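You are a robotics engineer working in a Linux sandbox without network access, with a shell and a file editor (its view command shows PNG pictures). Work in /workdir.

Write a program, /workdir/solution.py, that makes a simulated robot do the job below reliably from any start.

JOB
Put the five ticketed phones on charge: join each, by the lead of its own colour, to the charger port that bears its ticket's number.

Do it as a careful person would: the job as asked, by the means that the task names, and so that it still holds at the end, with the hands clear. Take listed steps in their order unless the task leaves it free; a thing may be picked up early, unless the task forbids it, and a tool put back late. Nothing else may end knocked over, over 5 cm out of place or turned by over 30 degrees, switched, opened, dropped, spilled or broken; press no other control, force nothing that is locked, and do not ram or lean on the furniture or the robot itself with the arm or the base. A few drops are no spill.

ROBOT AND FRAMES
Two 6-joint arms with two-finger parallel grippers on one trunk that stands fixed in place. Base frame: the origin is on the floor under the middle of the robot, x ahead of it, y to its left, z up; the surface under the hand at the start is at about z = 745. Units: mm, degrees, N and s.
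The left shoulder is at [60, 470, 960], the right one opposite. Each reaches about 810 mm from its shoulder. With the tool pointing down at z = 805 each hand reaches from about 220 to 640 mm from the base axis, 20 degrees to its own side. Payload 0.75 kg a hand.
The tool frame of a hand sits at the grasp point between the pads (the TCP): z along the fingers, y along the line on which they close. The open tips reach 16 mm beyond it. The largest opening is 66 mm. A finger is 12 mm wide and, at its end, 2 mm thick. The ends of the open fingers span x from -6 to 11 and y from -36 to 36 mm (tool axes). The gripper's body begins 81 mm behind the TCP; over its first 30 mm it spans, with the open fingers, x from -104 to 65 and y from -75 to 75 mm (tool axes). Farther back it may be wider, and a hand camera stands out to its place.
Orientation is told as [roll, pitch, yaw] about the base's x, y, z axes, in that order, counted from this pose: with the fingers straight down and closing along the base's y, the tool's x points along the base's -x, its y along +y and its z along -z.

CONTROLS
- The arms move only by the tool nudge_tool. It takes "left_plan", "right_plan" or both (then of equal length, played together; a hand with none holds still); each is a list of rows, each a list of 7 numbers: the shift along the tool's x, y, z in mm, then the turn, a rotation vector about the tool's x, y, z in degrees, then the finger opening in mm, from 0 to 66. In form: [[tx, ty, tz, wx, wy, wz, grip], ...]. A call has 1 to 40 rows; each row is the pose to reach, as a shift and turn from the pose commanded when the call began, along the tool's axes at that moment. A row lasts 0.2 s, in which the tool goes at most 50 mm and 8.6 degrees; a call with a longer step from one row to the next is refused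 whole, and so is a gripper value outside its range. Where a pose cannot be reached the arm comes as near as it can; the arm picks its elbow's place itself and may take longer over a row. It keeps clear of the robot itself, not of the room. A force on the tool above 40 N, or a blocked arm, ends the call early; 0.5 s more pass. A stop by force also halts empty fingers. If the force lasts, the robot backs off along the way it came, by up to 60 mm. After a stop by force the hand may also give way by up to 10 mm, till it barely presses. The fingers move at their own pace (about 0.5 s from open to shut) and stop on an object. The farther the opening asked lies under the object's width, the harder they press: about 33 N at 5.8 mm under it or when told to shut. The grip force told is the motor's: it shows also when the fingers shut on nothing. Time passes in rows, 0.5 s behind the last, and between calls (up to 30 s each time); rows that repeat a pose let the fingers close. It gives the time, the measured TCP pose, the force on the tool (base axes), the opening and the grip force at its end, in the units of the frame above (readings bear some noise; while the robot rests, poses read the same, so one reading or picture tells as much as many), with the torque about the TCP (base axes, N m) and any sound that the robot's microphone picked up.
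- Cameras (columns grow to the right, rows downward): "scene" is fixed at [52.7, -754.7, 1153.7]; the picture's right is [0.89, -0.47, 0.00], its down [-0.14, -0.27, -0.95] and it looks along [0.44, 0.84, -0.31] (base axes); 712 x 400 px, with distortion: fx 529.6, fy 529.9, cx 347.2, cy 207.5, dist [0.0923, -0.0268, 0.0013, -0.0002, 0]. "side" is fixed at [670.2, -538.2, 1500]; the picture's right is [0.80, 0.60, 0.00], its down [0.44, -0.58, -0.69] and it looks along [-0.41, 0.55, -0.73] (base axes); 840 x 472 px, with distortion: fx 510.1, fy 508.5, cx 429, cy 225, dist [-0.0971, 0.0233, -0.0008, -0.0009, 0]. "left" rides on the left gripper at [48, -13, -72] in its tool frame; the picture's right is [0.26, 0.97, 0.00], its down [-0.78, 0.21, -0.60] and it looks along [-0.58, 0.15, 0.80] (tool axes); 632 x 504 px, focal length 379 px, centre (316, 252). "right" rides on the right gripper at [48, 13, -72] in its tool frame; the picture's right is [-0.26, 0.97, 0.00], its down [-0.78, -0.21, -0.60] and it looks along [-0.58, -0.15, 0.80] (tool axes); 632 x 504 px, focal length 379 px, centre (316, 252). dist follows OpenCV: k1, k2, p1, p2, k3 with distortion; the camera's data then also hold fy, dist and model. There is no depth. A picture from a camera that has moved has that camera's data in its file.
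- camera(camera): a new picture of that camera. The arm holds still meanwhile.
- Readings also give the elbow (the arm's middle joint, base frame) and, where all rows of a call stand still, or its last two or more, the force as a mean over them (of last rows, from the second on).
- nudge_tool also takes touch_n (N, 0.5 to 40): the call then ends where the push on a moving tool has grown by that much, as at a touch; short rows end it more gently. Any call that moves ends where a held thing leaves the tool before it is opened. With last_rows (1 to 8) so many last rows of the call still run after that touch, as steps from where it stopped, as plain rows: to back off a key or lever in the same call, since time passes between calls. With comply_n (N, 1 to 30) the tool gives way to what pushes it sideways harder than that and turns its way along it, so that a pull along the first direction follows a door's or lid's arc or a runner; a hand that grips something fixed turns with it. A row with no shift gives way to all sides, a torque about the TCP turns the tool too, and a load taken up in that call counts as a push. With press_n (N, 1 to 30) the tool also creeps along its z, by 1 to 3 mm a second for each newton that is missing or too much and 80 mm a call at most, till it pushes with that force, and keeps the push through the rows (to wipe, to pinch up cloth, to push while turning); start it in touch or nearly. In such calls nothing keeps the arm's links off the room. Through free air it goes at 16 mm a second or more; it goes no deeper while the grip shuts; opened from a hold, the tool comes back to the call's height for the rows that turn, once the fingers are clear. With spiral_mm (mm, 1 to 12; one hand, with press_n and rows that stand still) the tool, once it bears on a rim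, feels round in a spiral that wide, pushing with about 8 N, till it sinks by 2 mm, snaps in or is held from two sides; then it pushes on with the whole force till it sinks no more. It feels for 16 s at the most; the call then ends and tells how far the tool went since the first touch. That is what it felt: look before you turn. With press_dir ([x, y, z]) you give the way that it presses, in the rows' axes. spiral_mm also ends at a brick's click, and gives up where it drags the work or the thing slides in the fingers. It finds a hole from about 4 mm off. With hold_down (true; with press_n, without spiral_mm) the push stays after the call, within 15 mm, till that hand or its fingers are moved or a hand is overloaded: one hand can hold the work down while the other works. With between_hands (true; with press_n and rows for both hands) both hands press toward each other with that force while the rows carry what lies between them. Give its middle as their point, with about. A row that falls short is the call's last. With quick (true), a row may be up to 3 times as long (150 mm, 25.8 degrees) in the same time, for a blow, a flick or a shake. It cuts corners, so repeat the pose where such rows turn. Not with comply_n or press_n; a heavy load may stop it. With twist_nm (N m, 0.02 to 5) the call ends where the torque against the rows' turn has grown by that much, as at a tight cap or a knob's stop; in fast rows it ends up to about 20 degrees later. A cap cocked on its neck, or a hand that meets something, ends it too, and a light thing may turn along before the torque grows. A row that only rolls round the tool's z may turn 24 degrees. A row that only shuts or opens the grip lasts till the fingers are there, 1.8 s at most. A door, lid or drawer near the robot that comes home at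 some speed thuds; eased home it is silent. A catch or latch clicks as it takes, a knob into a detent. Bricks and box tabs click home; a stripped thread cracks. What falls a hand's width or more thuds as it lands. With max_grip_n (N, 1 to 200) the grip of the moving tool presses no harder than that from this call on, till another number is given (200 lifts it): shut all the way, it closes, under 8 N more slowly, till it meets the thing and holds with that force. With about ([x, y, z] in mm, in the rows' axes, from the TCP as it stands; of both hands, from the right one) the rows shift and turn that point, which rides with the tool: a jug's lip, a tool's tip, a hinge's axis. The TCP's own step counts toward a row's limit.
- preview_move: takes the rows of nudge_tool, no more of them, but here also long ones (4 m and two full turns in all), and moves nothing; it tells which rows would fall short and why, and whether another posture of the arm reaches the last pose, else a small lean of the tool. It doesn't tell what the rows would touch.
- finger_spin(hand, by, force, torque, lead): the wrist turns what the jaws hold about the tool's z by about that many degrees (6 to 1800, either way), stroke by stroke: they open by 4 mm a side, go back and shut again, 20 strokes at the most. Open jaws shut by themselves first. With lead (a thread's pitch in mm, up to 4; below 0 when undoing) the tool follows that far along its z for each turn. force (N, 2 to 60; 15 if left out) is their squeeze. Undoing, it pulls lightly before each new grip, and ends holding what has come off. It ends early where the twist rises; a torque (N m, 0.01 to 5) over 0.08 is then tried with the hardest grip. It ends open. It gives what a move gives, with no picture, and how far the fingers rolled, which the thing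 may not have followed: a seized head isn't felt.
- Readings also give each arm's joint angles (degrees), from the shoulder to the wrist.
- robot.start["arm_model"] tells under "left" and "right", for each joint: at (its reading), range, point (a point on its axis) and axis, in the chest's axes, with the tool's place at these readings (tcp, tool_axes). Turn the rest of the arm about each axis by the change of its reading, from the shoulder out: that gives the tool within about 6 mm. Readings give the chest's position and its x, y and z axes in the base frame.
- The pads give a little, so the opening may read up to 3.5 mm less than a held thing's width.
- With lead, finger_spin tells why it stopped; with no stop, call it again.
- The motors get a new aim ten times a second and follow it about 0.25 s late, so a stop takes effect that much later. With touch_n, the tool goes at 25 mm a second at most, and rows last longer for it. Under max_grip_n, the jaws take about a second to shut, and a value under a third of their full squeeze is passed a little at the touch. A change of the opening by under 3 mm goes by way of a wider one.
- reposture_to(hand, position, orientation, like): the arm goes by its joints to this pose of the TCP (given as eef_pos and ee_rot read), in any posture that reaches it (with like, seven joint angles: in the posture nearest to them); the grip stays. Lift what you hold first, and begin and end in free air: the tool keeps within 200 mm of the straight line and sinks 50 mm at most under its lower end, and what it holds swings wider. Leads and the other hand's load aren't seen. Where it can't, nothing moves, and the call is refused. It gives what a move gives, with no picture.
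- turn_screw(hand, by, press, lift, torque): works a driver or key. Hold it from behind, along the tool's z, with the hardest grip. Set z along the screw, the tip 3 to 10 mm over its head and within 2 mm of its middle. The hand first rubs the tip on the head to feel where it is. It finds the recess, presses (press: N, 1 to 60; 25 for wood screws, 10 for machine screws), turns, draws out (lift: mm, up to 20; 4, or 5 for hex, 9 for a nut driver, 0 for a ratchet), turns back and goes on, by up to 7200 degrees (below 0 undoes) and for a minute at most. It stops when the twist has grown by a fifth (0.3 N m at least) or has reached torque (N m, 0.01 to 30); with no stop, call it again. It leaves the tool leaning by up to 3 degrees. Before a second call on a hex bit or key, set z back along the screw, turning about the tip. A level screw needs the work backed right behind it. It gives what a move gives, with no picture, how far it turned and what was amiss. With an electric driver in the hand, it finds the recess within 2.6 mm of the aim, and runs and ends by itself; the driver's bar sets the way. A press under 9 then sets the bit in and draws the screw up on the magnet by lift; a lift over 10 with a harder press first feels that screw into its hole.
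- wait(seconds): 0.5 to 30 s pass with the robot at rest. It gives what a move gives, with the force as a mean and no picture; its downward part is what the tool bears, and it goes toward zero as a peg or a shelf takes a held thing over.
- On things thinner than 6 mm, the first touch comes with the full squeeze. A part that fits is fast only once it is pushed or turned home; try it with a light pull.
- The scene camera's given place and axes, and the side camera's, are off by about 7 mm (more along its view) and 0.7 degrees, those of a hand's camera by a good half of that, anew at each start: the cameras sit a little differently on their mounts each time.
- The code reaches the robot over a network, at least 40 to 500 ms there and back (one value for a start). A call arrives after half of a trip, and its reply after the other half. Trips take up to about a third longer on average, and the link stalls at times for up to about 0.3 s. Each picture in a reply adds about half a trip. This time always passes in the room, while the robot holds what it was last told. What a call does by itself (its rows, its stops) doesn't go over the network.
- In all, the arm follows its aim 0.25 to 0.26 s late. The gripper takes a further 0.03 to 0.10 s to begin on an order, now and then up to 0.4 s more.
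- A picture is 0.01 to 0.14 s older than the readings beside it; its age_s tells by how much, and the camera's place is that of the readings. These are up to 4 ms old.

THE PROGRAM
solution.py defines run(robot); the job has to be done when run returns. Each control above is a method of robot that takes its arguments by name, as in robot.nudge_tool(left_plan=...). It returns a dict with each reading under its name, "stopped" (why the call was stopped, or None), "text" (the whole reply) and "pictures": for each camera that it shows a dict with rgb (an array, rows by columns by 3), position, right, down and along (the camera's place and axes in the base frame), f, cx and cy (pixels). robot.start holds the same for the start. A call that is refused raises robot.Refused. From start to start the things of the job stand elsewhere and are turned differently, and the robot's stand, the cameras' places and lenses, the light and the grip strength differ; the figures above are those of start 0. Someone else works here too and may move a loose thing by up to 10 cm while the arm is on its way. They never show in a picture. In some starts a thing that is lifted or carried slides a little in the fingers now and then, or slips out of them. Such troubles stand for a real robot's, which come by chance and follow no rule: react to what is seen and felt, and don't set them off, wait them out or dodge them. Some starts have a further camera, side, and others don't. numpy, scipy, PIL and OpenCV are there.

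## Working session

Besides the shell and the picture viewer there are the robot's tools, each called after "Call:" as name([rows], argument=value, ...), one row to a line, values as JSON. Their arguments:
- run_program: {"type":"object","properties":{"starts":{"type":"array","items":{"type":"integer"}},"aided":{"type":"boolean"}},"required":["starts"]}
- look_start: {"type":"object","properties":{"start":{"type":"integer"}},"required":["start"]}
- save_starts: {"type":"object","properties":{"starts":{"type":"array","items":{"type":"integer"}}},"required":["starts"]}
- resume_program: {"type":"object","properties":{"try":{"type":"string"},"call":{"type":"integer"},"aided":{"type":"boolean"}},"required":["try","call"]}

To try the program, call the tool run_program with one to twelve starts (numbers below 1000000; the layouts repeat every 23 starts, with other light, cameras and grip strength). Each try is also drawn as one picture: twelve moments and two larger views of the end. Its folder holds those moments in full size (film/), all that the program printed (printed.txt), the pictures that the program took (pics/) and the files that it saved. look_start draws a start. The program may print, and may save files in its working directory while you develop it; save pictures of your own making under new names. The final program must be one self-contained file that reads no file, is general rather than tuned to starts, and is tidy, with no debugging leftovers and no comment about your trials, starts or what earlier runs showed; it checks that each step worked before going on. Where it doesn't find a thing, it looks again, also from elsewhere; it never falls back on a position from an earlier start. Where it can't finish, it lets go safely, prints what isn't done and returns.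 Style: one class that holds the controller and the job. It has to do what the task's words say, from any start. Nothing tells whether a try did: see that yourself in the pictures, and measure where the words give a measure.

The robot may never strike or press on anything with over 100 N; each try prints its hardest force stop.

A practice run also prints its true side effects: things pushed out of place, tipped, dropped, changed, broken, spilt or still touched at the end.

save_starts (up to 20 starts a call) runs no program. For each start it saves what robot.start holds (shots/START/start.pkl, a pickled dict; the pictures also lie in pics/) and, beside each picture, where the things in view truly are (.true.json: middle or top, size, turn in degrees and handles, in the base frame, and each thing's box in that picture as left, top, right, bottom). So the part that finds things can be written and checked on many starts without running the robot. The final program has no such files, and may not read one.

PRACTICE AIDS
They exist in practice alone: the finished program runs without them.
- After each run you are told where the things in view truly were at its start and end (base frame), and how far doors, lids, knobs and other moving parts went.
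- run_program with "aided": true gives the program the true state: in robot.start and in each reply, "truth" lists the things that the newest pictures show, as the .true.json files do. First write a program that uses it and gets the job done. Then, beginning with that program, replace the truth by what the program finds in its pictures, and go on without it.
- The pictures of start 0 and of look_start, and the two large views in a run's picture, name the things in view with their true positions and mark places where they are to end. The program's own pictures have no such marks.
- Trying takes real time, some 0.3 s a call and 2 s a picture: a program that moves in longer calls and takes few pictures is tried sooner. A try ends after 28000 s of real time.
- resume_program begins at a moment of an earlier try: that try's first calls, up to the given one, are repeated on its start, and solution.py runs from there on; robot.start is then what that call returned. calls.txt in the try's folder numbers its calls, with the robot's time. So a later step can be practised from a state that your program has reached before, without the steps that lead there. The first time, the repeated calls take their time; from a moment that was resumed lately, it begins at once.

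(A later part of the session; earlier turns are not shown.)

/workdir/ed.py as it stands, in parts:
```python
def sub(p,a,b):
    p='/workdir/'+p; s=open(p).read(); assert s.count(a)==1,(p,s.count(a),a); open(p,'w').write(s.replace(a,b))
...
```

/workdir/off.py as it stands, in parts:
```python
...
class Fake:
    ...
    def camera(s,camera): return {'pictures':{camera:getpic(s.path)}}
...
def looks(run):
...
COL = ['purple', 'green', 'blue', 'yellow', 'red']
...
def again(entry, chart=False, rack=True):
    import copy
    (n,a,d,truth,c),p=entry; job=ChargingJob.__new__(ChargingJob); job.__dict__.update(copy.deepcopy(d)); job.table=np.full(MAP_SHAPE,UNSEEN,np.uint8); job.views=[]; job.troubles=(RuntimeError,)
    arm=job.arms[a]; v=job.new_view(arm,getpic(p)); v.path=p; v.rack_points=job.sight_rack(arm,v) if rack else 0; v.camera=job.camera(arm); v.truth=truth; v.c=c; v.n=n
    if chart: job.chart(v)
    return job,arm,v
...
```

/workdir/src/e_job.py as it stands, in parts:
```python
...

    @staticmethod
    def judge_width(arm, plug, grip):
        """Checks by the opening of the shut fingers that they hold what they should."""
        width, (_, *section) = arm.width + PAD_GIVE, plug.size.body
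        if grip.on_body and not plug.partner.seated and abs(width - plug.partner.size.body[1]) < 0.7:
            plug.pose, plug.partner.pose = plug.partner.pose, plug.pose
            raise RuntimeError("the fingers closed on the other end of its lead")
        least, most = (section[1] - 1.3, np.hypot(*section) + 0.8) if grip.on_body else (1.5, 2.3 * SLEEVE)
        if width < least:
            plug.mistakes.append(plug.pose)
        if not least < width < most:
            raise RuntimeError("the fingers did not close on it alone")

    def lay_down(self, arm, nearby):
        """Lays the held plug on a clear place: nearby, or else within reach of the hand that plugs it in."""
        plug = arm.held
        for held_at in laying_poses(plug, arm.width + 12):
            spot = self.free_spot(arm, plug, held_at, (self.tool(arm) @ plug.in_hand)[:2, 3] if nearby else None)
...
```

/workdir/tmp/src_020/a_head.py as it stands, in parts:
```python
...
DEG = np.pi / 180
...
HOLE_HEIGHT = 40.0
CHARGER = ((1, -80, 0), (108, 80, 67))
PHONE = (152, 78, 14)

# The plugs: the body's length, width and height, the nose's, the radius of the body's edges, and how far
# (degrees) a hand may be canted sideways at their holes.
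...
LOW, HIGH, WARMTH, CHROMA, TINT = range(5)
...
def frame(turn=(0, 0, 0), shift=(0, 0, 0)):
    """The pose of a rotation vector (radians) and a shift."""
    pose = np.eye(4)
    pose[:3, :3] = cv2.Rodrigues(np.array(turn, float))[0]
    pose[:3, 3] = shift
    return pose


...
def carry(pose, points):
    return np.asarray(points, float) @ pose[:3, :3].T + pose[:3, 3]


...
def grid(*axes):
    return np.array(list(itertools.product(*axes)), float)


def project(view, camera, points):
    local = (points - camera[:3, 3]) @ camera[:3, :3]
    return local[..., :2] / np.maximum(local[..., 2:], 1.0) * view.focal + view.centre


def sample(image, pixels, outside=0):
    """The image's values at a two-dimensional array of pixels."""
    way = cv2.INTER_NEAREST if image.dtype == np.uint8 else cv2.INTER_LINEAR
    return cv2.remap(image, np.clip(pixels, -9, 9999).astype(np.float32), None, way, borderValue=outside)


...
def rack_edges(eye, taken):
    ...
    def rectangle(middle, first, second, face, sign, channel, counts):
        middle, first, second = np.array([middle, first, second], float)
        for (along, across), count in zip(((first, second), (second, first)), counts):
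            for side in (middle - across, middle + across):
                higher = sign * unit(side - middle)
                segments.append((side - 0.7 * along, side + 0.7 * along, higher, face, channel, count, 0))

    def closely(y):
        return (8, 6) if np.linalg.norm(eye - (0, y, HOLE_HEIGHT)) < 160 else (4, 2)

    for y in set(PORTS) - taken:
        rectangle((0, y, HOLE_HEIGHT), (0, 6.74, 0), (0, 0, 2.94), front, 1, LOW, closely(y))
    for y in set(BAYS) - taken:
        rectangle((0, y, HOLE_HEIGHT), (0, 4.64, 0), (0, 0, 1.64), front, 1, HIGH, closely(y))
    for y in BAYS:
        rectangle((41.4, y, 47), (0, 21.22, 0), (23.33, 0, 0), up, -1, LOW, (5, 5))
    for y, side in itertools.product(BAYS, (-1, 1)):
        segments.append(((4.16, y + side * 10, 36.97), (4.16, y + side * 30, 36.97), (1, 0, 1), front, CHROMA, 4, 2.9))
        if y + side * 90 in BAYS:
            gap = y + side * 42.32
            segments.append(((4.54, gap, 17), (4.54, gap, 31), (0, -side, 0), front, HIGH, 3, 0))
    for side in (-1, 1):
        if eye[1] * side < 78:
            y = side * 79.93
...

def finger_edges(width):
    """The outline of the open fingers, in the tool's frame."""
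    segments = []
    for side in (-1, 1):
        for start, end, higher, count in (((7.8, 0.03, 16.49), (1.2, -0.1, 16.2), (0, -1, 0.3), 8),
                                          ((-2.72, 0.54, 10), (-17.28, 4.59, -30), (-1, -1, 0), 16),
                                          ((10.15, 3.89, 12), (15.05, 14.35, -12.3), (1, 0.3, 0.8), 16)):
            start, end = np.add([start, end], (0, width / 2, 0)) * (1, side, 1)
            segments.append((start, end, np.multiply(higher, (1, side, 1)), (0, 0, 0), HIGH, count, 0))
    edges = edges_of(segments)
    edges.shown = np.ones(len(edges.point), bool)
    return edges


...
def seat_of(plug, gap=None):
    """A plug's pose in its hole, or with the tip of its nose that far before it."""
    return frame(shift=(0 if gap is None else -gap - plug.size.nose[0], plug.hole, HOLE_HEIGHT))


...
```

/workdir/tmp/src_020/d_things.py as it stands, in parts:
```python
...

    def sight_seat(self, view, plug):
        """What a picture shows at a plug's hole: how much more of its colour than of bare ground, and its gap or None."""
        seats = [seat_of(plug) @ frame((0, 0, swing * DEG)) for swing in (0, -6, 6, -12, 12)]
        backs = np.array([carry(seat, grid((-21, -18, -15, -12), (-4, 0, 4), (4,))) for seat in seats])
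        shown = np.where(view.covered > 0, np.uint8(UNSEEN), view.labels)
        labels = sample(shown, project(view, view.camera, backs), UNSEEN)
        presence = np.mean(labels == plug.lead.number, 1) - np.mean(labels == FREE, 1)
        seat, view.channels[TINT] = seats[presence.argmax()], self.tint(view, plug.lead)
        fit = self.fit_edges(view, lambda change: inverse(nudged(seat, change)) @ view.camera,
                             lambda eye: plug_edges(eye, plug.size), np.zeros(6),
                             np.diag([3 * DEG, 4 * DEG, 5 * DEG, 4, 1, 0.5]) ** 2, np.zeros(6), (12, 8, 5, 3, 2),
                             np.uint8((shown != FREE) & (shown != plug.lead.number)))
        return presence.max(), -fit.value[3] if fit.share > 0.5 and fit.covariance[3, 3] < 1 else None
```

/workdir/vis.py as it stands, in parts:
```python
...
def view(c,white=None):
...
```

View /workdir/tmp/m.png

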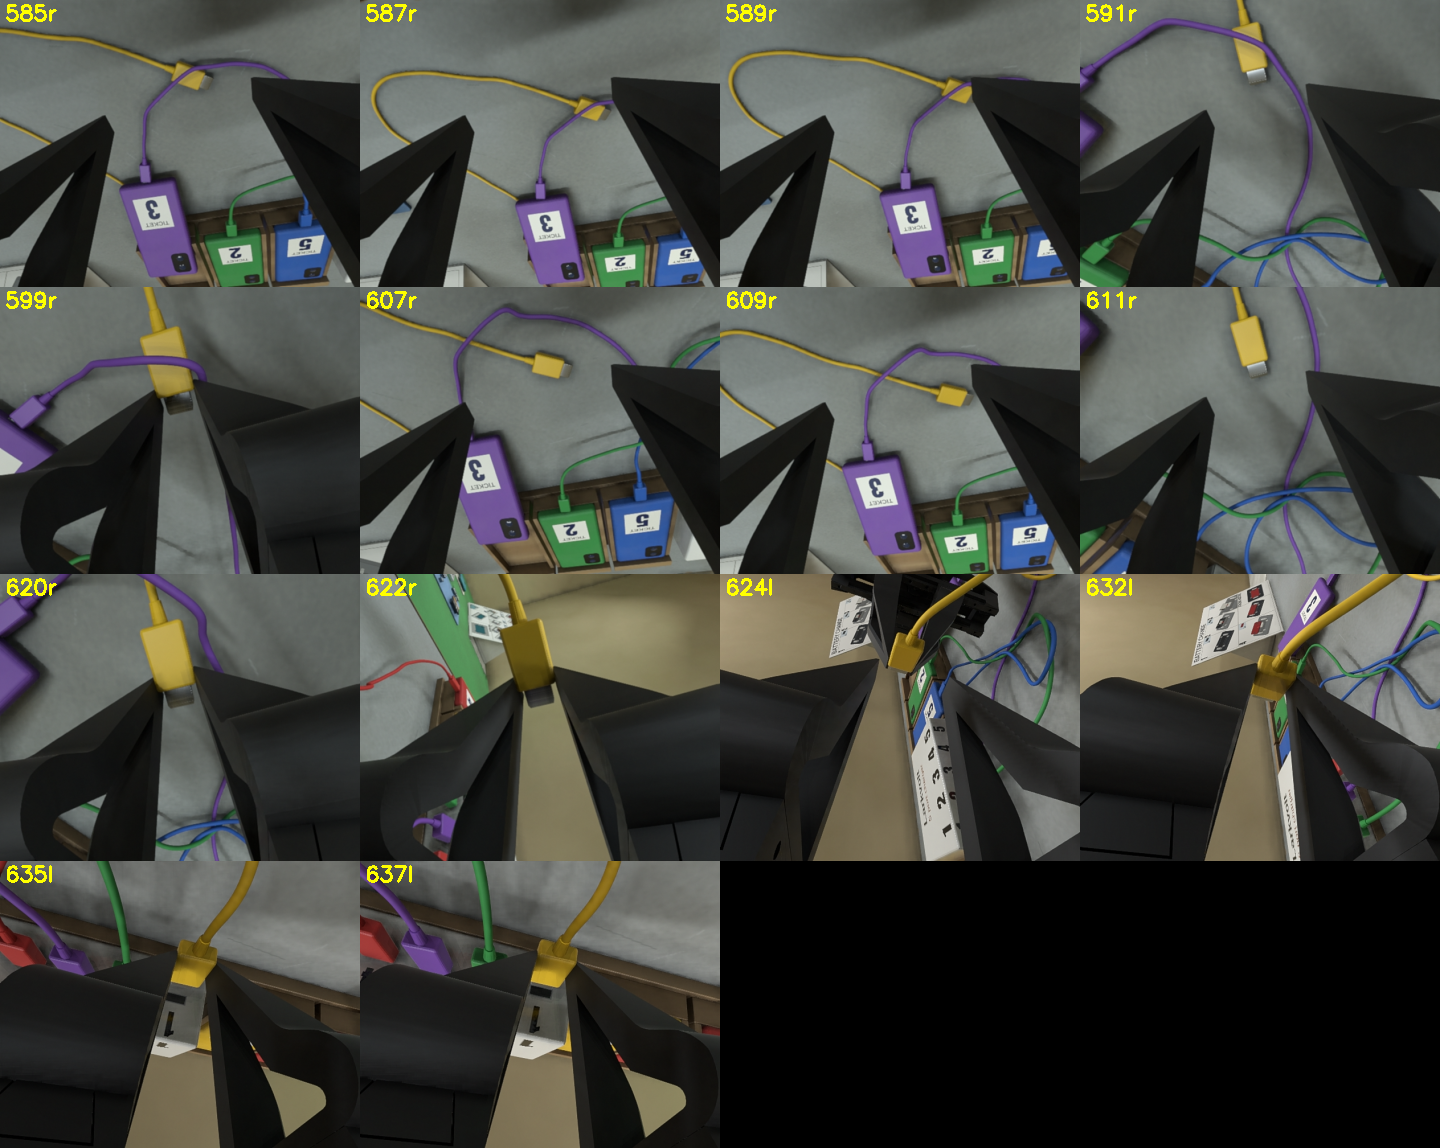

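```bash
cd /workdir; cat ed.py; cp -r src tmp/src_020b; cat > tmp/edit1.py <<'EOF'
from ed import *
sub(A, '''PHONE = (152, 78, 14)
''', '''PHONE = (152, 78, 14)
TICKET = (41.4, 23.33, 21.22)  # how far behind its phone's front its middle lies, and half its length and width
''')
sub(A, '''        rectangle((41.4, y, 47), (0, 21.22, 0), (23.33, 0, 0), up, -1, LOW, (5, 5))''',
       '''        rectangle((TICKET[0], y, 47), (0, TICKET[2], 0), (TICKET[1], 0, 0), up, -1, LOW, (5, 5))''')
sub(A, '''def finger_edges(width):''', '''def phone_pose(bay, drawn, tipped):
    """The pose of the middle of a phone's front, drawn so far out of its bay: level, or tipped onto the table."""
    bed = HOLE_HEIGHT - PHONE[2] / 2
    return frame((0, -np.arcsin(bed / drawn) if tipped else 0, 0), (0, bay, bed)) @ frame(shift=(-drawn, 0, PHONE[2] / 2))


def phone_stencil():
    """Points on a phone's back, in pairs across its outline and its ticket's: first those that show its colour."""
    pairs = []
    for way, part, side in itertools.product((0.5, 1.5, 3, 6), np.linspace(-0.8, 0.8, 5), (-1, 1)):
        middle, length, width = TICKET
        pairs.append([(middle + side * (length + out), part * width) for out in (way, -way)])
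        pairs.append([(middle + part * length, side * (width + out)) for out in (way, -way)])
        if way > 1:
            pairs.append([(PHONE[0] * (1 + part) / 2, side * (PHONE[1] / 2 - out)) for out in (way, -way)])
        if way > 1 and side > 0:
            pairs.append([(PHONE[0] - out, part * PHONE[1] / 2) for out in (way, -way)])
    return np.insert(np.transpose(pairs, (1, 0, 2)), 2, PHONE[2] / 2, 2)


def finger_edges(width):''')
sub(D, '''    def sight_seat(self, view, plug):
        """What a picture shows at a plug's hole: how much more of its colour than of bare ground, and its gap or None."""
        seats = [seat_of(plug) @ frame((0, 0, swing * DEG)) for swing in (0, -6, 6, -12, 12)]
''', '''    @staticmethod
    def sight_phone(view, plug):
        """Where a picture shows the front of a small plug's phone, or None."""
        poses = [phone_pose(plug.hole, drawn, False) for drawn in np.arange(-3, 80, 0.5)]
        poses += [phone_pose(plug.hole + aside, drawn, True) for drawn, aside in grid(range(46, 155, 2), range(-12, 13, 3))]
        own, stencil = np.float32(view.labels == plug.lead.number), phone_stencil()
        own[view.covered > 0] = np.nan
        inside, outside = (sample(own, project(view, view.camera, np.array([carry(pose, points) for pose in poses])), np.nan)
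                           for points in stencil)
        scores = np.nan_to_num(inside - outside).mean(1)
        return poses[scores.argmax()] if scores.max() > 0.3 else None

    def sight_seat(self, view, plug):
        """What a picture shows at a plug's hole: how much more of its colour than of bare ground, and its gap or None."""
        hole = self.sight_phone(view, plug) if plug.kind == "small" else None
        seats = [(seat_of(plug) if hole is None else hole) @ frame((0, 0, swing * DEG)) for swing in (0, -6, 6, -12, 12)]
''')
EOF
python tmp/edit1.py; cat > r1.py <<'EOF'
from off import *
import sys
def sp(view, plug):
    poses = [phone_pose(plug.hole, drawn, False) for drawn in np.arange(-3, 80, 0.5)]; n=len(poses)
    poses += [phone_pose(plug.hole + aside, drawn, True) for drawn, aside in grid(range(46, 155, 2), range(-12, 13, 3))]
    own, stencil = np.float32(view.labels == plug.lead.number), phone_stencil()
    own[view.covered > 0] = np.nan
    inside, outside = (sample(own, project(view, view.camera, np.array([carry(pose, points) for pose in poses])), np.nan) for points in stencil)
    scores = np.nan_to_num(inside - outside).mean(1); k=scores.argmax()
    return poses[k], scores[:n].max(), scores[n:].max(), np.isnan(inside-outside)[k].mean()
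run=sys.argv[1]; L=looks(run); lo,hi=map(int,sys.argv[2].split('-'))
for n,e in L.items():
    if lo<=n<=hi:
        j,a,v=again(e,True)
        for p in j.plugs:
            if p.kind=='small' and (len(sys.argv)<4 or COL[p.lead.number] in sys.argv[3:]):
                t=v.truth.get(COL[p.lead.number]+' phone')
                P,s0,s1,h=sp(v,p)
                if max(s0,s1)>0.15: print(n,COL[p.lead.number],'cam',v.camera[:3,3].round(),'mid',(carry(P,(76,0,0))-(76,p.hole,40)).round(1),'level %.2f tipped %.2f hidden %.2f'%(s0,s1,h), t and (np.array(t['centre'])-(600,v.c+p.hole,785)))
EOF
python r1.py 020_start12 540-720 purple; python r1.py 020_start3 590-800 green
```

```text
def sub(p,a,b):
    p='/workdir/'+p; s=open(p).read(); assert s.count(a)==1,(p,s.count(a),a); open(p,'w').write(s.replace(a,b))
A,B,C,D,E='src/a_head.py','src/b_arm.py','src/c_sight.py','src/d_things.py','src/e_job.py'
543 purple cam [-141. -267.  193.] mid [0. 0. 0.] level 0.73 tipped 0.21 hidden 0.00 [0. 0. 0.]
562 purple cam [-210. -244.  197.] mid [-30.   0.   0.] level 0.69 tipped 0.18 hidden 0.00 [-30.   0.   0.]
564 purple cam [-256. -283.  196.] mid [-30.5   0.    0. ] level 0.69 tipped 0.20 hidden 0.00 [-30.   0.   0.]
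566 purple cam [-255. -279.  197.] mid [-30.   0.   0.] level 0.69 tipped 0.19 hidden 0.00 [-30.   0.   0.]
585 purple cam [-268. -218.  194.] mid [-93.4   0.   -6.2] level 0.20 tipped 0.61 hidden 0.01 [-94.   1.  -7.]
587 purple cam [-312. -249.  196.] mid [-91.6   0.   -5.6] level 0.16 tipped 0.58 hidden 0.12 [-94.   1.  -7.]
589 purple cam [-297. -260.  197.] mid [-93.4   3.   -6.2] level 0.19 tipped 0.58 hidden 0.01 [-94.   1.  -7.]
607 purple cam [-237. -188.  197.] mid [-114.4    3.   -11.3] level 0.15 tipped 0.51 hidden 0.26 [-113.    2.  -12.]
609 purple cam [-276. -222.  195.] mid [-114.4    3.   -11.3] level 0.17 tipped 0.67 hidden 0.00 [-113.    2.  -12.]
668 purple cam [-118. -312.  194.] mid [-114.4    3.   -11.3] level 0.08 tipped 0.64 hidden 0.07 [-115.    2.  -12.]
670 purple cam [-154. -315.  301.] mid [-116.3    3.   -11.7] level 0.09 tipped 0.69 hidden 0.00 [-115.    2.  -12.]
672 purple cam [-181. -258.  302.] mid [-116.3    3.   -11.7] level 0.09 tipped 0.69 hidden 0.00 [-115.    2.  -12.]
674 purple cam [-339. -261.  304.] mid [-116.3    3.   -11.7] level 0.10 tipped 0.65 hidden 0.00 [-115.    2.  -12.]
676 purple cam [-251. -243.  193.] mid [-114.4    3.   -11.3] level 0.15 tipped 0.65 hidden 0.00 [-115.    2.  -12.]
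678 purple cam [-296. -280.  194.] mid [-114.4    3.   -11.3] level 0.13 tipped 0.66 hidden 0.00 [-115.    2.  -12.]
680 purple cam [-230. -196.  199.] mid [-114.4    3.   -11.3] level 0.13 tipped 0.51 hidden 0.25 [-115.    2.  -12.]
694 purple cam [-252. -246.  195.] mid [-122.2   -3.   -12.7] level 0.12 tipped 0.64 hidden 0.00 [-122.   -1.  -14.]
696 purple cam [-289. -270.  197.] mid [-122.2   -3.   -12.7] level 0.14 tipped 0.64 hidden 0.00 [-122.   -1.  -14.]
698 purple cam [-168. -246.  150.] mid [-122.2    0.   -12.7] level 0.00 tipped 0.16 hidden 0.82 [-122.   -1.  -14.]
601 green cam [-252. -145.  303.] mid [-112.5    3.   -10.9] level 0.09 tipped 0.16 hidden 0.66 None
604 green cam [-213. -194.  199.] mid [-116.3    3.   -11.7] level 0.06 tipped 0.59 hidden 0.00 [-121.    3.  -10.]
606 green cam [-216. -262.  200.] mid [-118.3    6.   -12. ] level 0.05 tipped 0.32 hidden 0.50 [-121.    3.  -10.]
608 green cam [-167. -186.  202.] mid [-120.2    3.   -12.4] level 0.08 tipped 0.61 hidden 0.00 [-121.    3.  -10.]
610 green cam [-183. -103.  307.] mid [-118.3    3.   -12. ] level 0.08 tipped 0.59 hidden 0.06 [-121.    3.  -10.]
613 green cam [-344. -133.  299.] mid [-116.3    3.   -11.7] level 0.07 tipped 0.32 hidden 0.42 None
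616 green cam [-185. -264.  307.] mid [-120.2    6.   -12.4] level 0.07 tipped 0.57 hidden 0.17 [-121.    3.  -10.]
618 green cam [-170. -146.  199.] mid [-118.3    3.   -12. ] level 0.09 tipped 0.53 hidden 0.16 [-121.    3.  -10.]
620 green cam [-344. -264.  303.] mid [-116.3    6.   -11.7] level 0.09 tipped 0.59 hidden 0.03 [-121.    3.  -10.]
638 green cam [-124. -162.  201.] mid [-120.2    3.   -12.4] level 0.09 tipped 0.59 hidden 0.05 [-121.    3.  -10.]
640 green cam [-253.  -85.  306.] mid [-118.3    3.   -12. ] level 0.07 tipped 0.52 hidden 0.21 [-121.    3.  -10.]
642 green cam [-142. -184.  147.] mid [-120.2    3.   -12.4] level 0.06 tipped 0.43 hidden 0.25 [-121.    3.  -10.]
653 green cam [-177. -171.  199.] mid [-112.5  -12.   -10.9] level -0.00 tipped 0.64 hidden 0.03 [-116.  -11.   -6.]
655 green cam [-211. -282.  200.] mid [-110.5   -6.   -10.5] level 0.07 tipped 0.31 hidden 0.54 [-116.  -11.   -6.]
657 green cam [-189. -170.  201.] mid [-112.5  -12.   -10.9] level -0.01 tipped 0.62 hidden 0.06 [-116.  -11.   -6.]
659 green cam [-160. -206.  199.] mid [-114.4  -12.   -11.3] level -0.05 tipped 0.65 hidden 0.00 [-116.  -11.   -6.]
661 green cam [-211. -172.  307.] mid [-114.4  -12.   -11.3] level -0.04 tipped 0.65 hidden 0.00 [-116.  -11.   -6.]
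663 green cam [-180. -247.  306.] mid [-114.4   -9.   -11.3] level -0.04 tipped 0.67 hidden 0.05 [-116.  -11.   -6.]
665 green cam [-166. -200.  201.] mid [-114.4  -12.   -11.3] level -0.03 tipped 0.65 hidden 0.00 [-116.  -11.   -6.]
668 green cam [-178.  -69.  301.] mid [-114.4   -9.   -11.3] level 0.01 tipped 0.45 hidden 0.32 None
671 green cam [-346. -248.  306.] mid [-110.5   -9.   -10.5] level -0.02 tipped 0.60 hidden 0.00 [-116.  -11.   -6.]
677 green cam [-184. -403.  307.] mid [-114.4   -3.   -11.3] level 0.00 tipped 0.38 hidden 0.51 None
693 green cam [-177. -186.  200.] mid [-112.5  -12.   -10.9] level -0.02 tipped 0.68 hidden 0.00 [-116.  -11.   -6.]
695 green cam [ -90. -244.  156.] mid [-118.3   -6.   -12. ] level 0.01 tipped 0.26 hidden 0.63 [-116.  -11.   -6.]
705 green cam [-174. -236.  201.] mid [-101.     0.    -8.3] level 0.17 tipped 0.62 hidden 0.15 [-103.   -2.   -4.]
707 green cam [-228. -240.  201.] mid [-99.1   0.   -7.8] level 0.23 tipped 0.64 hidden 0.05 [-103.   -2.   -4.]
710 green cam [-303. -148.  197.] mid [-97.2  -3.   -7.3] level 0.14 tipped 0.33 hidden 0.42 None
713 green cam [-247. -117.  200.] mid [-99.1  -3.   -7.8] level 0.20 tipped 0.57 hidden 0.04 [-103.   -2.   -4.]
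715 green cam [-219. -195.  201.] mid [-99.1  -3.   -7.8] level 0.20 tipped 0.63 hidden 0.00 [-103.   -2.   -4.]
731 green cam [-186. -226.  200.] mid [-110.5    3.   -10.5] level 0.07 tipped 0.58 hidden 0.06 [-113.    2.   -9.]
733 green cam [-224. -260.  201.] mid [-108.6    3.   -10.1] level 0.06 tipped 0.42 hidden 0.33 [-113.    2.   -9.]
736 green cam [-250.  -36.  307.] mid [-110.5    0.   -10.5] level 0.00 tipped 0.21 hidden 0.74 None
739 green cam [-242. -244.  110.] mid [-104.8    3.    -9.2] level 0.10 tipped 0.40 hidden 0.23 [-113.    2.   -9.]
749 green cam [-178. -227.  200.] mid [-106.7   -3.    -9.7] level 0.09 tipped 0.61 hidden 0.05 [-109.   -2.   -8.]
751 green cam [-216. -269.  201.] mid [-104.8   -3.    -9.2] level 0.08 tipped 0.33 hidden 0.41 [-109.   -2.   -8.]
757 green cam [-235. -255.  110.] mid [-102.9   -3.    -8.8] level 0.12 tipped 0.35 hidden 0.30 [-109.   -2.   -8.]
772 green cam [-126. -295.  222.] mid [-122.2    0.   -12.7] level 0.10 tipped 0.34 hidden 0.58 [-124.   -1.  -10.]
774 green cam [-131. -204.  221.] mid [-122.2   -3.   -12.7] level 0.10 tipped 0.51 hidden 0.12 [-124.   -1.  -10.]
776 green cam [-113. -206.  188.] mid [-122.2   -3.   -12.7] level 0.09 tipped 0.39 hidden 0.30 [-124.   -1.  -10.]
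778 green cam [-162. -205.  158.] mid [-120.2   -3.   -12.4] level 0.08 tipped 0.60 hidden 0.05 [-124.   -1.  -10.]
780 green cam [-127. -118.  223.] mid [-122.2   -3.   -12.7] level 0.10 tipped 0.65 hidden 0.07 [-124.   -1.  -10.]
782 green cam [-115. -115.  186.] mid [-122.2   -3.   -12.7] level 0.07 tipped 0.55 hidden 0.16 None
784 green cam [-162. -118.  158.] mid [-120.2   -3.   -12.4] level 0.09 tipped 0.57 hidden 0.13 [-124.   -1.  -10.]
800 green cam [-129. -116.  203.] mid [-122.2   -3.   -12.7] level 0.10 tipped 0.62 hidden 0.10 [-124.   -1.  -10.]
```

```bash
cd /workdir; python s1.py 020 3 | cut -c1-170 | head -40; grep -h -A14 "CABLE" runs/0{17,18,19,20}_*/notes.txt | grep -E "^ grip 0" | awk '{print $4}' | sort -n | tr '\n' ' '
```

```text
== runs/020_start3
CROSS ['blue/green 427:363']
37 t68 small blue [-49,192,3][0,2,29] <l passed 0.0> P SNAP
91 t176 large blue [-154,142,4][0,-1,66] <l direct 0.1> SNAP
144 t251 large red [-54,24,5][0,-4,44] <l direct 0.1> SNAP
186 t306 small red [-51,-24,4][0,1,20] <l direct 0.3> SNAP
226 t359 small purple [-77,-196,4][0,0,2] <r direct 0.1> SNAP
264 t412 large purple [-78,-141,4][0,-2,21] <r passed 0.6> P !it is not held as it should be')
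299 t483 large purple [-117,-140,5][1,29,-34] <r passed 0.7> nomeet
321 t530 large purple [-61,-182,4][0,0,-49] <l direct 0.7> SNAP
365 t593 small green [-100,-74,5][-1,-3,22] <r direct 3.3> !the fingers came down on something')
385 t637 small green [-98,-75,3][0,12,16] <r direct 1.6> !the fingers came down on something')
402 t673 small green [-95,-74,3][0,14,14] <r direct 1.8> f SNAP
473 t763 large green [-10,-178,5][0,18,49] <r laid 12.7 CABLE> !the fingers did not close on it alone')
501 t815 large green [-10,-163,6][0,-3,53] <r laid 15.7 CABLE> !the fingers did not close on it alone')
519 t846 large green [-10,-175,5][0,0,53] <r laid 16.1 CABLE> !no hand reaches it')
526 t859 large green [-10,-175,6][0,-2,54] <r laid 8.6 CABLE> !no hand reaches it')
533 t872 large green [-10,-175,7][0,-4,54] <l laid 4.5 CABLE> !the fingers did not close on it alone')
555 t913 large green [-11,-174,7][0,-4,51] <l laid 4.6 CABLE> !the fingers closed on another lead')
576 t952 large green [-11,-174,7][0,-5,51] <r laid 6.3 CABLE>
596 t984 large green [-118,-188,18][0,4,-171] <r laid 6.3> !the fingers came down on something')
651 t1142 large green [-104,-264,18][0,0,-88] <r passed 10.7> !the fingers came down on something')
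703 t1284 large green [-198,-160,8][0,0,136] <r passed 4.8> nomeet
729 t1348 large yellow [-96,-238,5][-1,2,10] <r laid 1.1> !the fingers came down on something')
747 t1388 large yellow [-93,-248,4][-1,-1,9] <r laid 1.1> POP nomeet
770 t1435 INSPECT ['large green', 'small blue', 'large yellow', 'small yellow']
797 t1474 small blue [-42,-128,35][0,4,-4] <r direct 0.4> f
863 t1587 large yellow [-114,-2,3][0,-2,62] <l direct 0.3> SNAP
908 t1650 small yellow [-108,-280,3][1,-1,-56] <r passed 0.0> P SNAP
963 t1739 large green [-188,-102,6][-1,-2,75] <l laid 1.3> nomeet
985 t1778 large green [-115,16,6][0,-3,54] <l direct 0.9> SNAP
1031 t1838 INSPECT []
0.0 1.6 4.9 
```

```bash
cd /workdir; awk '/CK 5[4-9][0-9]/{p=1} /CK 60[0-9]/{p=0} p' runs/020_start3/notes.txt | cut -c1-190 | head -80
```

```text
CK 555 t913 ADVANCE large green
  #556 r t916 [ -55.4 -183.2  125.2] [ 0.  -0.1  0.6] want [ 2236  5977 -7092] miss [ 16   8 -19  -6  -1 -38] F [-2.2 -3.7  0.3] w 66.0 j5 78 
  #557 look r 47 [-0. -0.  0.] [-0.   0.2  0.1]
   fit large green [ -10.2 -174.3    5.4] [ 0.2 -0.3 50.5] q 0.95 (1.00 0.84) m 0.90 looks 1 cpu 0.1
  #558 r t918 [-100.1 -220.1  126. ] [-0.1  0.   0.5] want [   66 -1289  2369] miss [ -9 -22  19  -7  14 -55] F [ 2.7  2.6 -1. ] w 66.0 j5 67 
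  #559 look r 71 [ 0.1 -0.   0. ] [ 0.1 -0.1  0.2]
   fit large green [ -10.7 -174.2    7.2] [ 0.1 -3.9 51. ] q 0.91 (0.95 0.83) m 0.86 looks 2 cpu 0.1
 found large green [ -10.7 -174.2    7.2] [ 0.1 -3.9 51. ] TRUE [ -10.5 -174.6    5. ] yaw 49.0 tilt 87 z[ 0. 10.]
 leg right laid down cost 13.0 grip 7.5 [-83.6  26.2  12.5] [  0.    0.  116.2] 15 CABLE cpu 0.1
  #560 r t920 [ -64.6 -226.8  126.5] [ 0.3 -0.4 -0.5] want [-276  394 -693] miss [-51  -1 -28  -5 -15   4] F [-2.3 -2.9 -0.7] w 66.0 j5 70 
  #561 look r 58 [ 0.  -0.1 -0. ] [-0.1  0.2 -0.3]
 leg left laid down cost 8.6 grip 4.6 [-73.7  75.8  14.9] [   0.   -25.  -102.2] 15 CABLE cpu 0.2
  #562 r t926 [-200.5 -468.1  218. ] [-0.3  0.   0. ] want [-1983 -5054  5425] miss [ 63 -13  -4 -32  30  73] F [ 1.9  0.9 -0.2] w 66.0 j5 67 
  #563 l t931 [-132.9 -163.2   73. ] [  0.2 -24.6 -51.2] want [ 3847  6016 -5838] miss [ 12  -5   4 -29  41  30] F [-1.2  1.4  1.4] w 29.0 j5 43 
  #564 look l 50 [ 0. -0. -0.] [ 0.1 -0.   0.1]
   approach [ -10.7 -174.2    7.2] [ 0.1 -3.9 51. ] TRUE [ -10.5 -174.6    5. ] yaw 49.0 tilt 87 z[ 0. 10.] goal [-116.  -183.7   19.3] [  0.  -25.  -51.2]
 grip 1 -> 0.1 15.8 F [-0.4  1.   0. ]
  #566 l t935 [-112.4 -184.5   34.7] [  0.2 -25.6 -51. ] want [  -47  1000 -1111] miss [-17 -10 -53 -33  11  22] F [-2.6  3.6  0.4] w 0.1 j5 44 
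  #567 l t936 [-116.  -183.9   27.6] [  0.3 -24.7 -51.2] want [24 55 18] miss [  1  14 -40   2  44   4] F [-0.3  0.1  0.6] w 0.1 j5 45 
     trim to [-114.1 -186.1   11.1] off [ 0.  -0.1  0.3]
   settled 0.3 above
 grip 15 -> 14.8 0.0 F [0.  0.3 0.1]
  #569 l t939 [-115.4 -183.8   21.4] [  0.1 -24.3 -51.3] want [  -3  102 -108] miss [-10  -4 -40  30  56 -37] F [-2.6  3.7  1.3] w 14.8 j5 45 
     trim to [-114.1 -186.1    3.1] off [0.5 0.  2.1]
  #570 l t940 [-115.1 -184.2   21.1] [  0.1 -24.4 -51.1] want [  4  25 -12] miss [ -1 -13  -2 -15  -5  32] F [-1.   1.4  2. ] w 14.8 j5 45 
     trim to [-114.1 -186.1    3.1] off [ 0.9 -0.4  1.8]
  #571 l t941 [-116.  -183.2   18.2] [  0.1 -24.3 -51.1] want [ 5 12  7] miss [ -2  -9  45  -5 -44  10] F [ 0.1 -0.7  5.3] w 14.7 j5 44 
     trim to [-114.1 -186.1    3.1] off [-0.   0.7 -1.2]
   settled -1.2 above
 grip 0 -> 1.8 19.9 F [-0.1  0.7  3.8]
  #573 look l 0 [-0. -0. -0.] [ 0. -0. -0.]
   DRAPED
SETBACK large green RuntimeError('the fingers closed on another lead')
   recover left
 grip 9.8 -> 10.1 0.2 F [0.6 0.3 3. ]
  #575 l t946 [-127.9 -170.4   79.6] [  0.2 -24.  -51.6] want [  22 -988  717] miss [  6  -2   7 -24  -1  -2] F [ 2.8 -3.1 -1.6] w 10.1 j5 47 
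  #576 l t952 [-201.1  267.2  215.5] [-0.3 -0.8 -0.5] want [-3835 -6162  6314] miss [  4 -62  37  -6 -62 -43] F [ 1.7 -1.1 -0.7] w 10.1 j5 69 
   recover right
TRIED large green False t952
CK 576 t952 ADVANCE large green
  #577 r t955 [ -58.7 -184.4  121.8] [-0.5  0.4  0.6] want [ 2197  6023 -7133] miss [ 24 -18  97 -12 -18 -38] F [-2.7 -3.   0.1] w 66.0 j5 78 
  #578 look r 50 [ 0. -0.  0.] [-0.1  0.   0.4]
   fit large green [ -10.8 -174.4    7.1] [ 0.1 -4.9 50.6] q 0.90 (0.99 0.69) m 0.85 looks 1 cpu 0.1
  #579 r t957 [ -98.8 -218.6  124.1] [ 0.1 -0.3  0.3] want [   49 -1288  2294] miss [ -4   7   5 -14 -36 -31] F [ 3.4  1.9 -0.5] w 66.0 j5 67 
  #580 look r 73 [0. 0. 0.] [0.1 0.2 0.2]
   fit large green [ -10.8 -174.4    7.1] [ 0.1 -4.7 50.6] q 0.86 (0.94 0.69) m 0.81 looks 2 cpu 0.1
 found large green [ -10.8 -174.4    7.1] [ 0.1 -4.7 50.6] TRUE [ -10.3 -174.7    5. ] yaw 48.0 tilt 87 z[ 0. 10.]
 leg left laid down cost 8.7 grip 4.6 [-76.5  65.7  14.9] [  0.  -25.  -99.7] 15 CABLE cpu 0.2
  #581 r t960 [ -63.4 -226.   124.6] [ 0.5 -0.6 -0.7] want [-276  357 -662] miss [-57  18 -26  -4 -74  15] F [-2.5 -2.  -0.2] w 66.0 j5 69 
  #582 look r 58 [ 0.  -0.1 -0. ] [ 0.   0.3 -0.2]
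 leg right laid down cost 11.8 grip 6.3 [-80.5  18.7  12.5] [  0.    0.  -66.8] 15 CABLE cpu 0.1
  #583 r t963 [ -79.9 -221.8   75.4] [ -0.2  -0.  -15.5] want [107 285 538] miss [ 54 -24  -5 -12  42 -14] F [0.  0.5 0.4] w 29.1 j5 62 
  #584 look r 41 [ 0.  -0.1  0.1] [ 0.  -0.1 -0.2]
   approach [ -10.8 -174.4    7.1] [ 0.1 -4.7 50.6] TRUE [ -10.3 -174.7    5. ] yaw 48.0 tilt 87 z[ 0. 10.] goal [ -76.4 -224.7   16.9] [  0.    0.  -16.3]
 grip 1 -> 0.0 16.0 F [-0.5  0.2  0.5]
  #586 r t967 [ -75.1 -226.2   28.6] [ -0.1   0.  -16.3] want [-50 474  83] miss [-21  -4  -8  -3  20 -11] F [0.3 0.2 1.9] w 0.0 j5 56 
  #587 r t968 [ -74.3 -224.5   26.9] [ -0.1   0.  -16.3] want [ 23  58 -35] miss [-15  -9 -27   0  12  -1] F [-0.9 -2.1  1.3] w 0.0 j5 57 
     trim to [ -80.2 -223.5    8.9] off [2.1 0.1 2. ]
   settled 2.0 above
 grip 15 -> 15.1 0.1 F [-1.3 -1.   0.1]
  #589 r t970 [ -77.  -224.2   17. ] [ -0.5   0.3 -15.9] want [-19 128 -58] miss [ 12 -33  62  -8 -68 -16] F [-1.8 -0.3  1.2] w 15.0 j5 56 
     trim to [ -80.2 -223.5    0.9] off [-0.8  0.4  0.2]
   settled 0.2 above
 grip 0 -> 4.9 19.9 F [-1.9 -2.6  2.3]
  #591 look r 0 [-0.  0.  0.] [0. 0. 0.]
  #592 r t975 [-142.5 -204.7   59.4] [ -0.7   0.5 -15.6] want [  707 -1047  1049] miss [-15  52 -40  -1  10 -47] F [ 3.6  2.9 -2.6] w 4.9 j5 56 
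 spot [-145. -120.    0.] [ 0.  0. 60.] cpu 0.1
  #593 r t978 [-198.7 -180.8   37.6] [-4.2  1.7 -7. ] want [768 246  93] miss [-34 -33   7   6  15 -27] F [2.  0.2 0.2] w 4.8 j5 57 
  #594 r t980 [-199.4 -181.5   22.3] [-4.5  1.8 -6.9] want [ 34 194   2] miss [-26 -19  11  -8  22 -28] F [ 2.6 -0.6  0.8] w 4.8 j5 55 
 grip 16.8 -> 16.6 0.0 F [ 1.5 -0.7  0.1]
  #596 r t984 [-199.7 -180.1   83.4] [-5.   1.7 -6.7] want [   4 -638 -249] miss [  8  37 -17 -23  39  11] F [ 2.6 -0.3 -2.8] w 16.6 j5 64 
TRIED large green False t984
CK 596 t984 ADVANCE large green
  #597 r t989 [-199.  -468.3  219.4] [ 0.1 -0.   0.3] want [-3539 -4753  3957] miss [ 20  -9 -35   5  40 -12] F [1.5 0.7 0.1] w 16.7 j5 67 
  #598 l t993 [-166.1 -132.7  125.5] [-0.2 -0.4 -0.2] want [ 3888  6631 -8336] miss [  -4   77 -158  -19   42  -23] F [-3.4  4.6  0.1] w 65.7 j5 87 
  #599 look l 0 [-0.  0.  0.] [0. 0. 0.]
   fit large green [-175.9 -191.    16.8] [ -0.   -3.5 -53. ] q 0.50 (0.71 0.00) m 0.50 looks 1 cpu 0.8
  #600 l t996 [-203.7 -128.9  230.4] [ 0.6  0.2 -0.1] want [  314  -483 -1072] miss [  -3   64 -131  -12  127  -20] F [-1.7  3.5 -0.3] w 65.7 j5 104 
  #601 look l 62 [ 0.  -0.  -0.1] [-0.4  0.2  0.1]
   fit large green [-127.9 -211.9   10.2] [ 88.6  41.4 -22.9] q 0.60 (0.62 0.53) m 0.60 looks 0 cpu 1.2
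```

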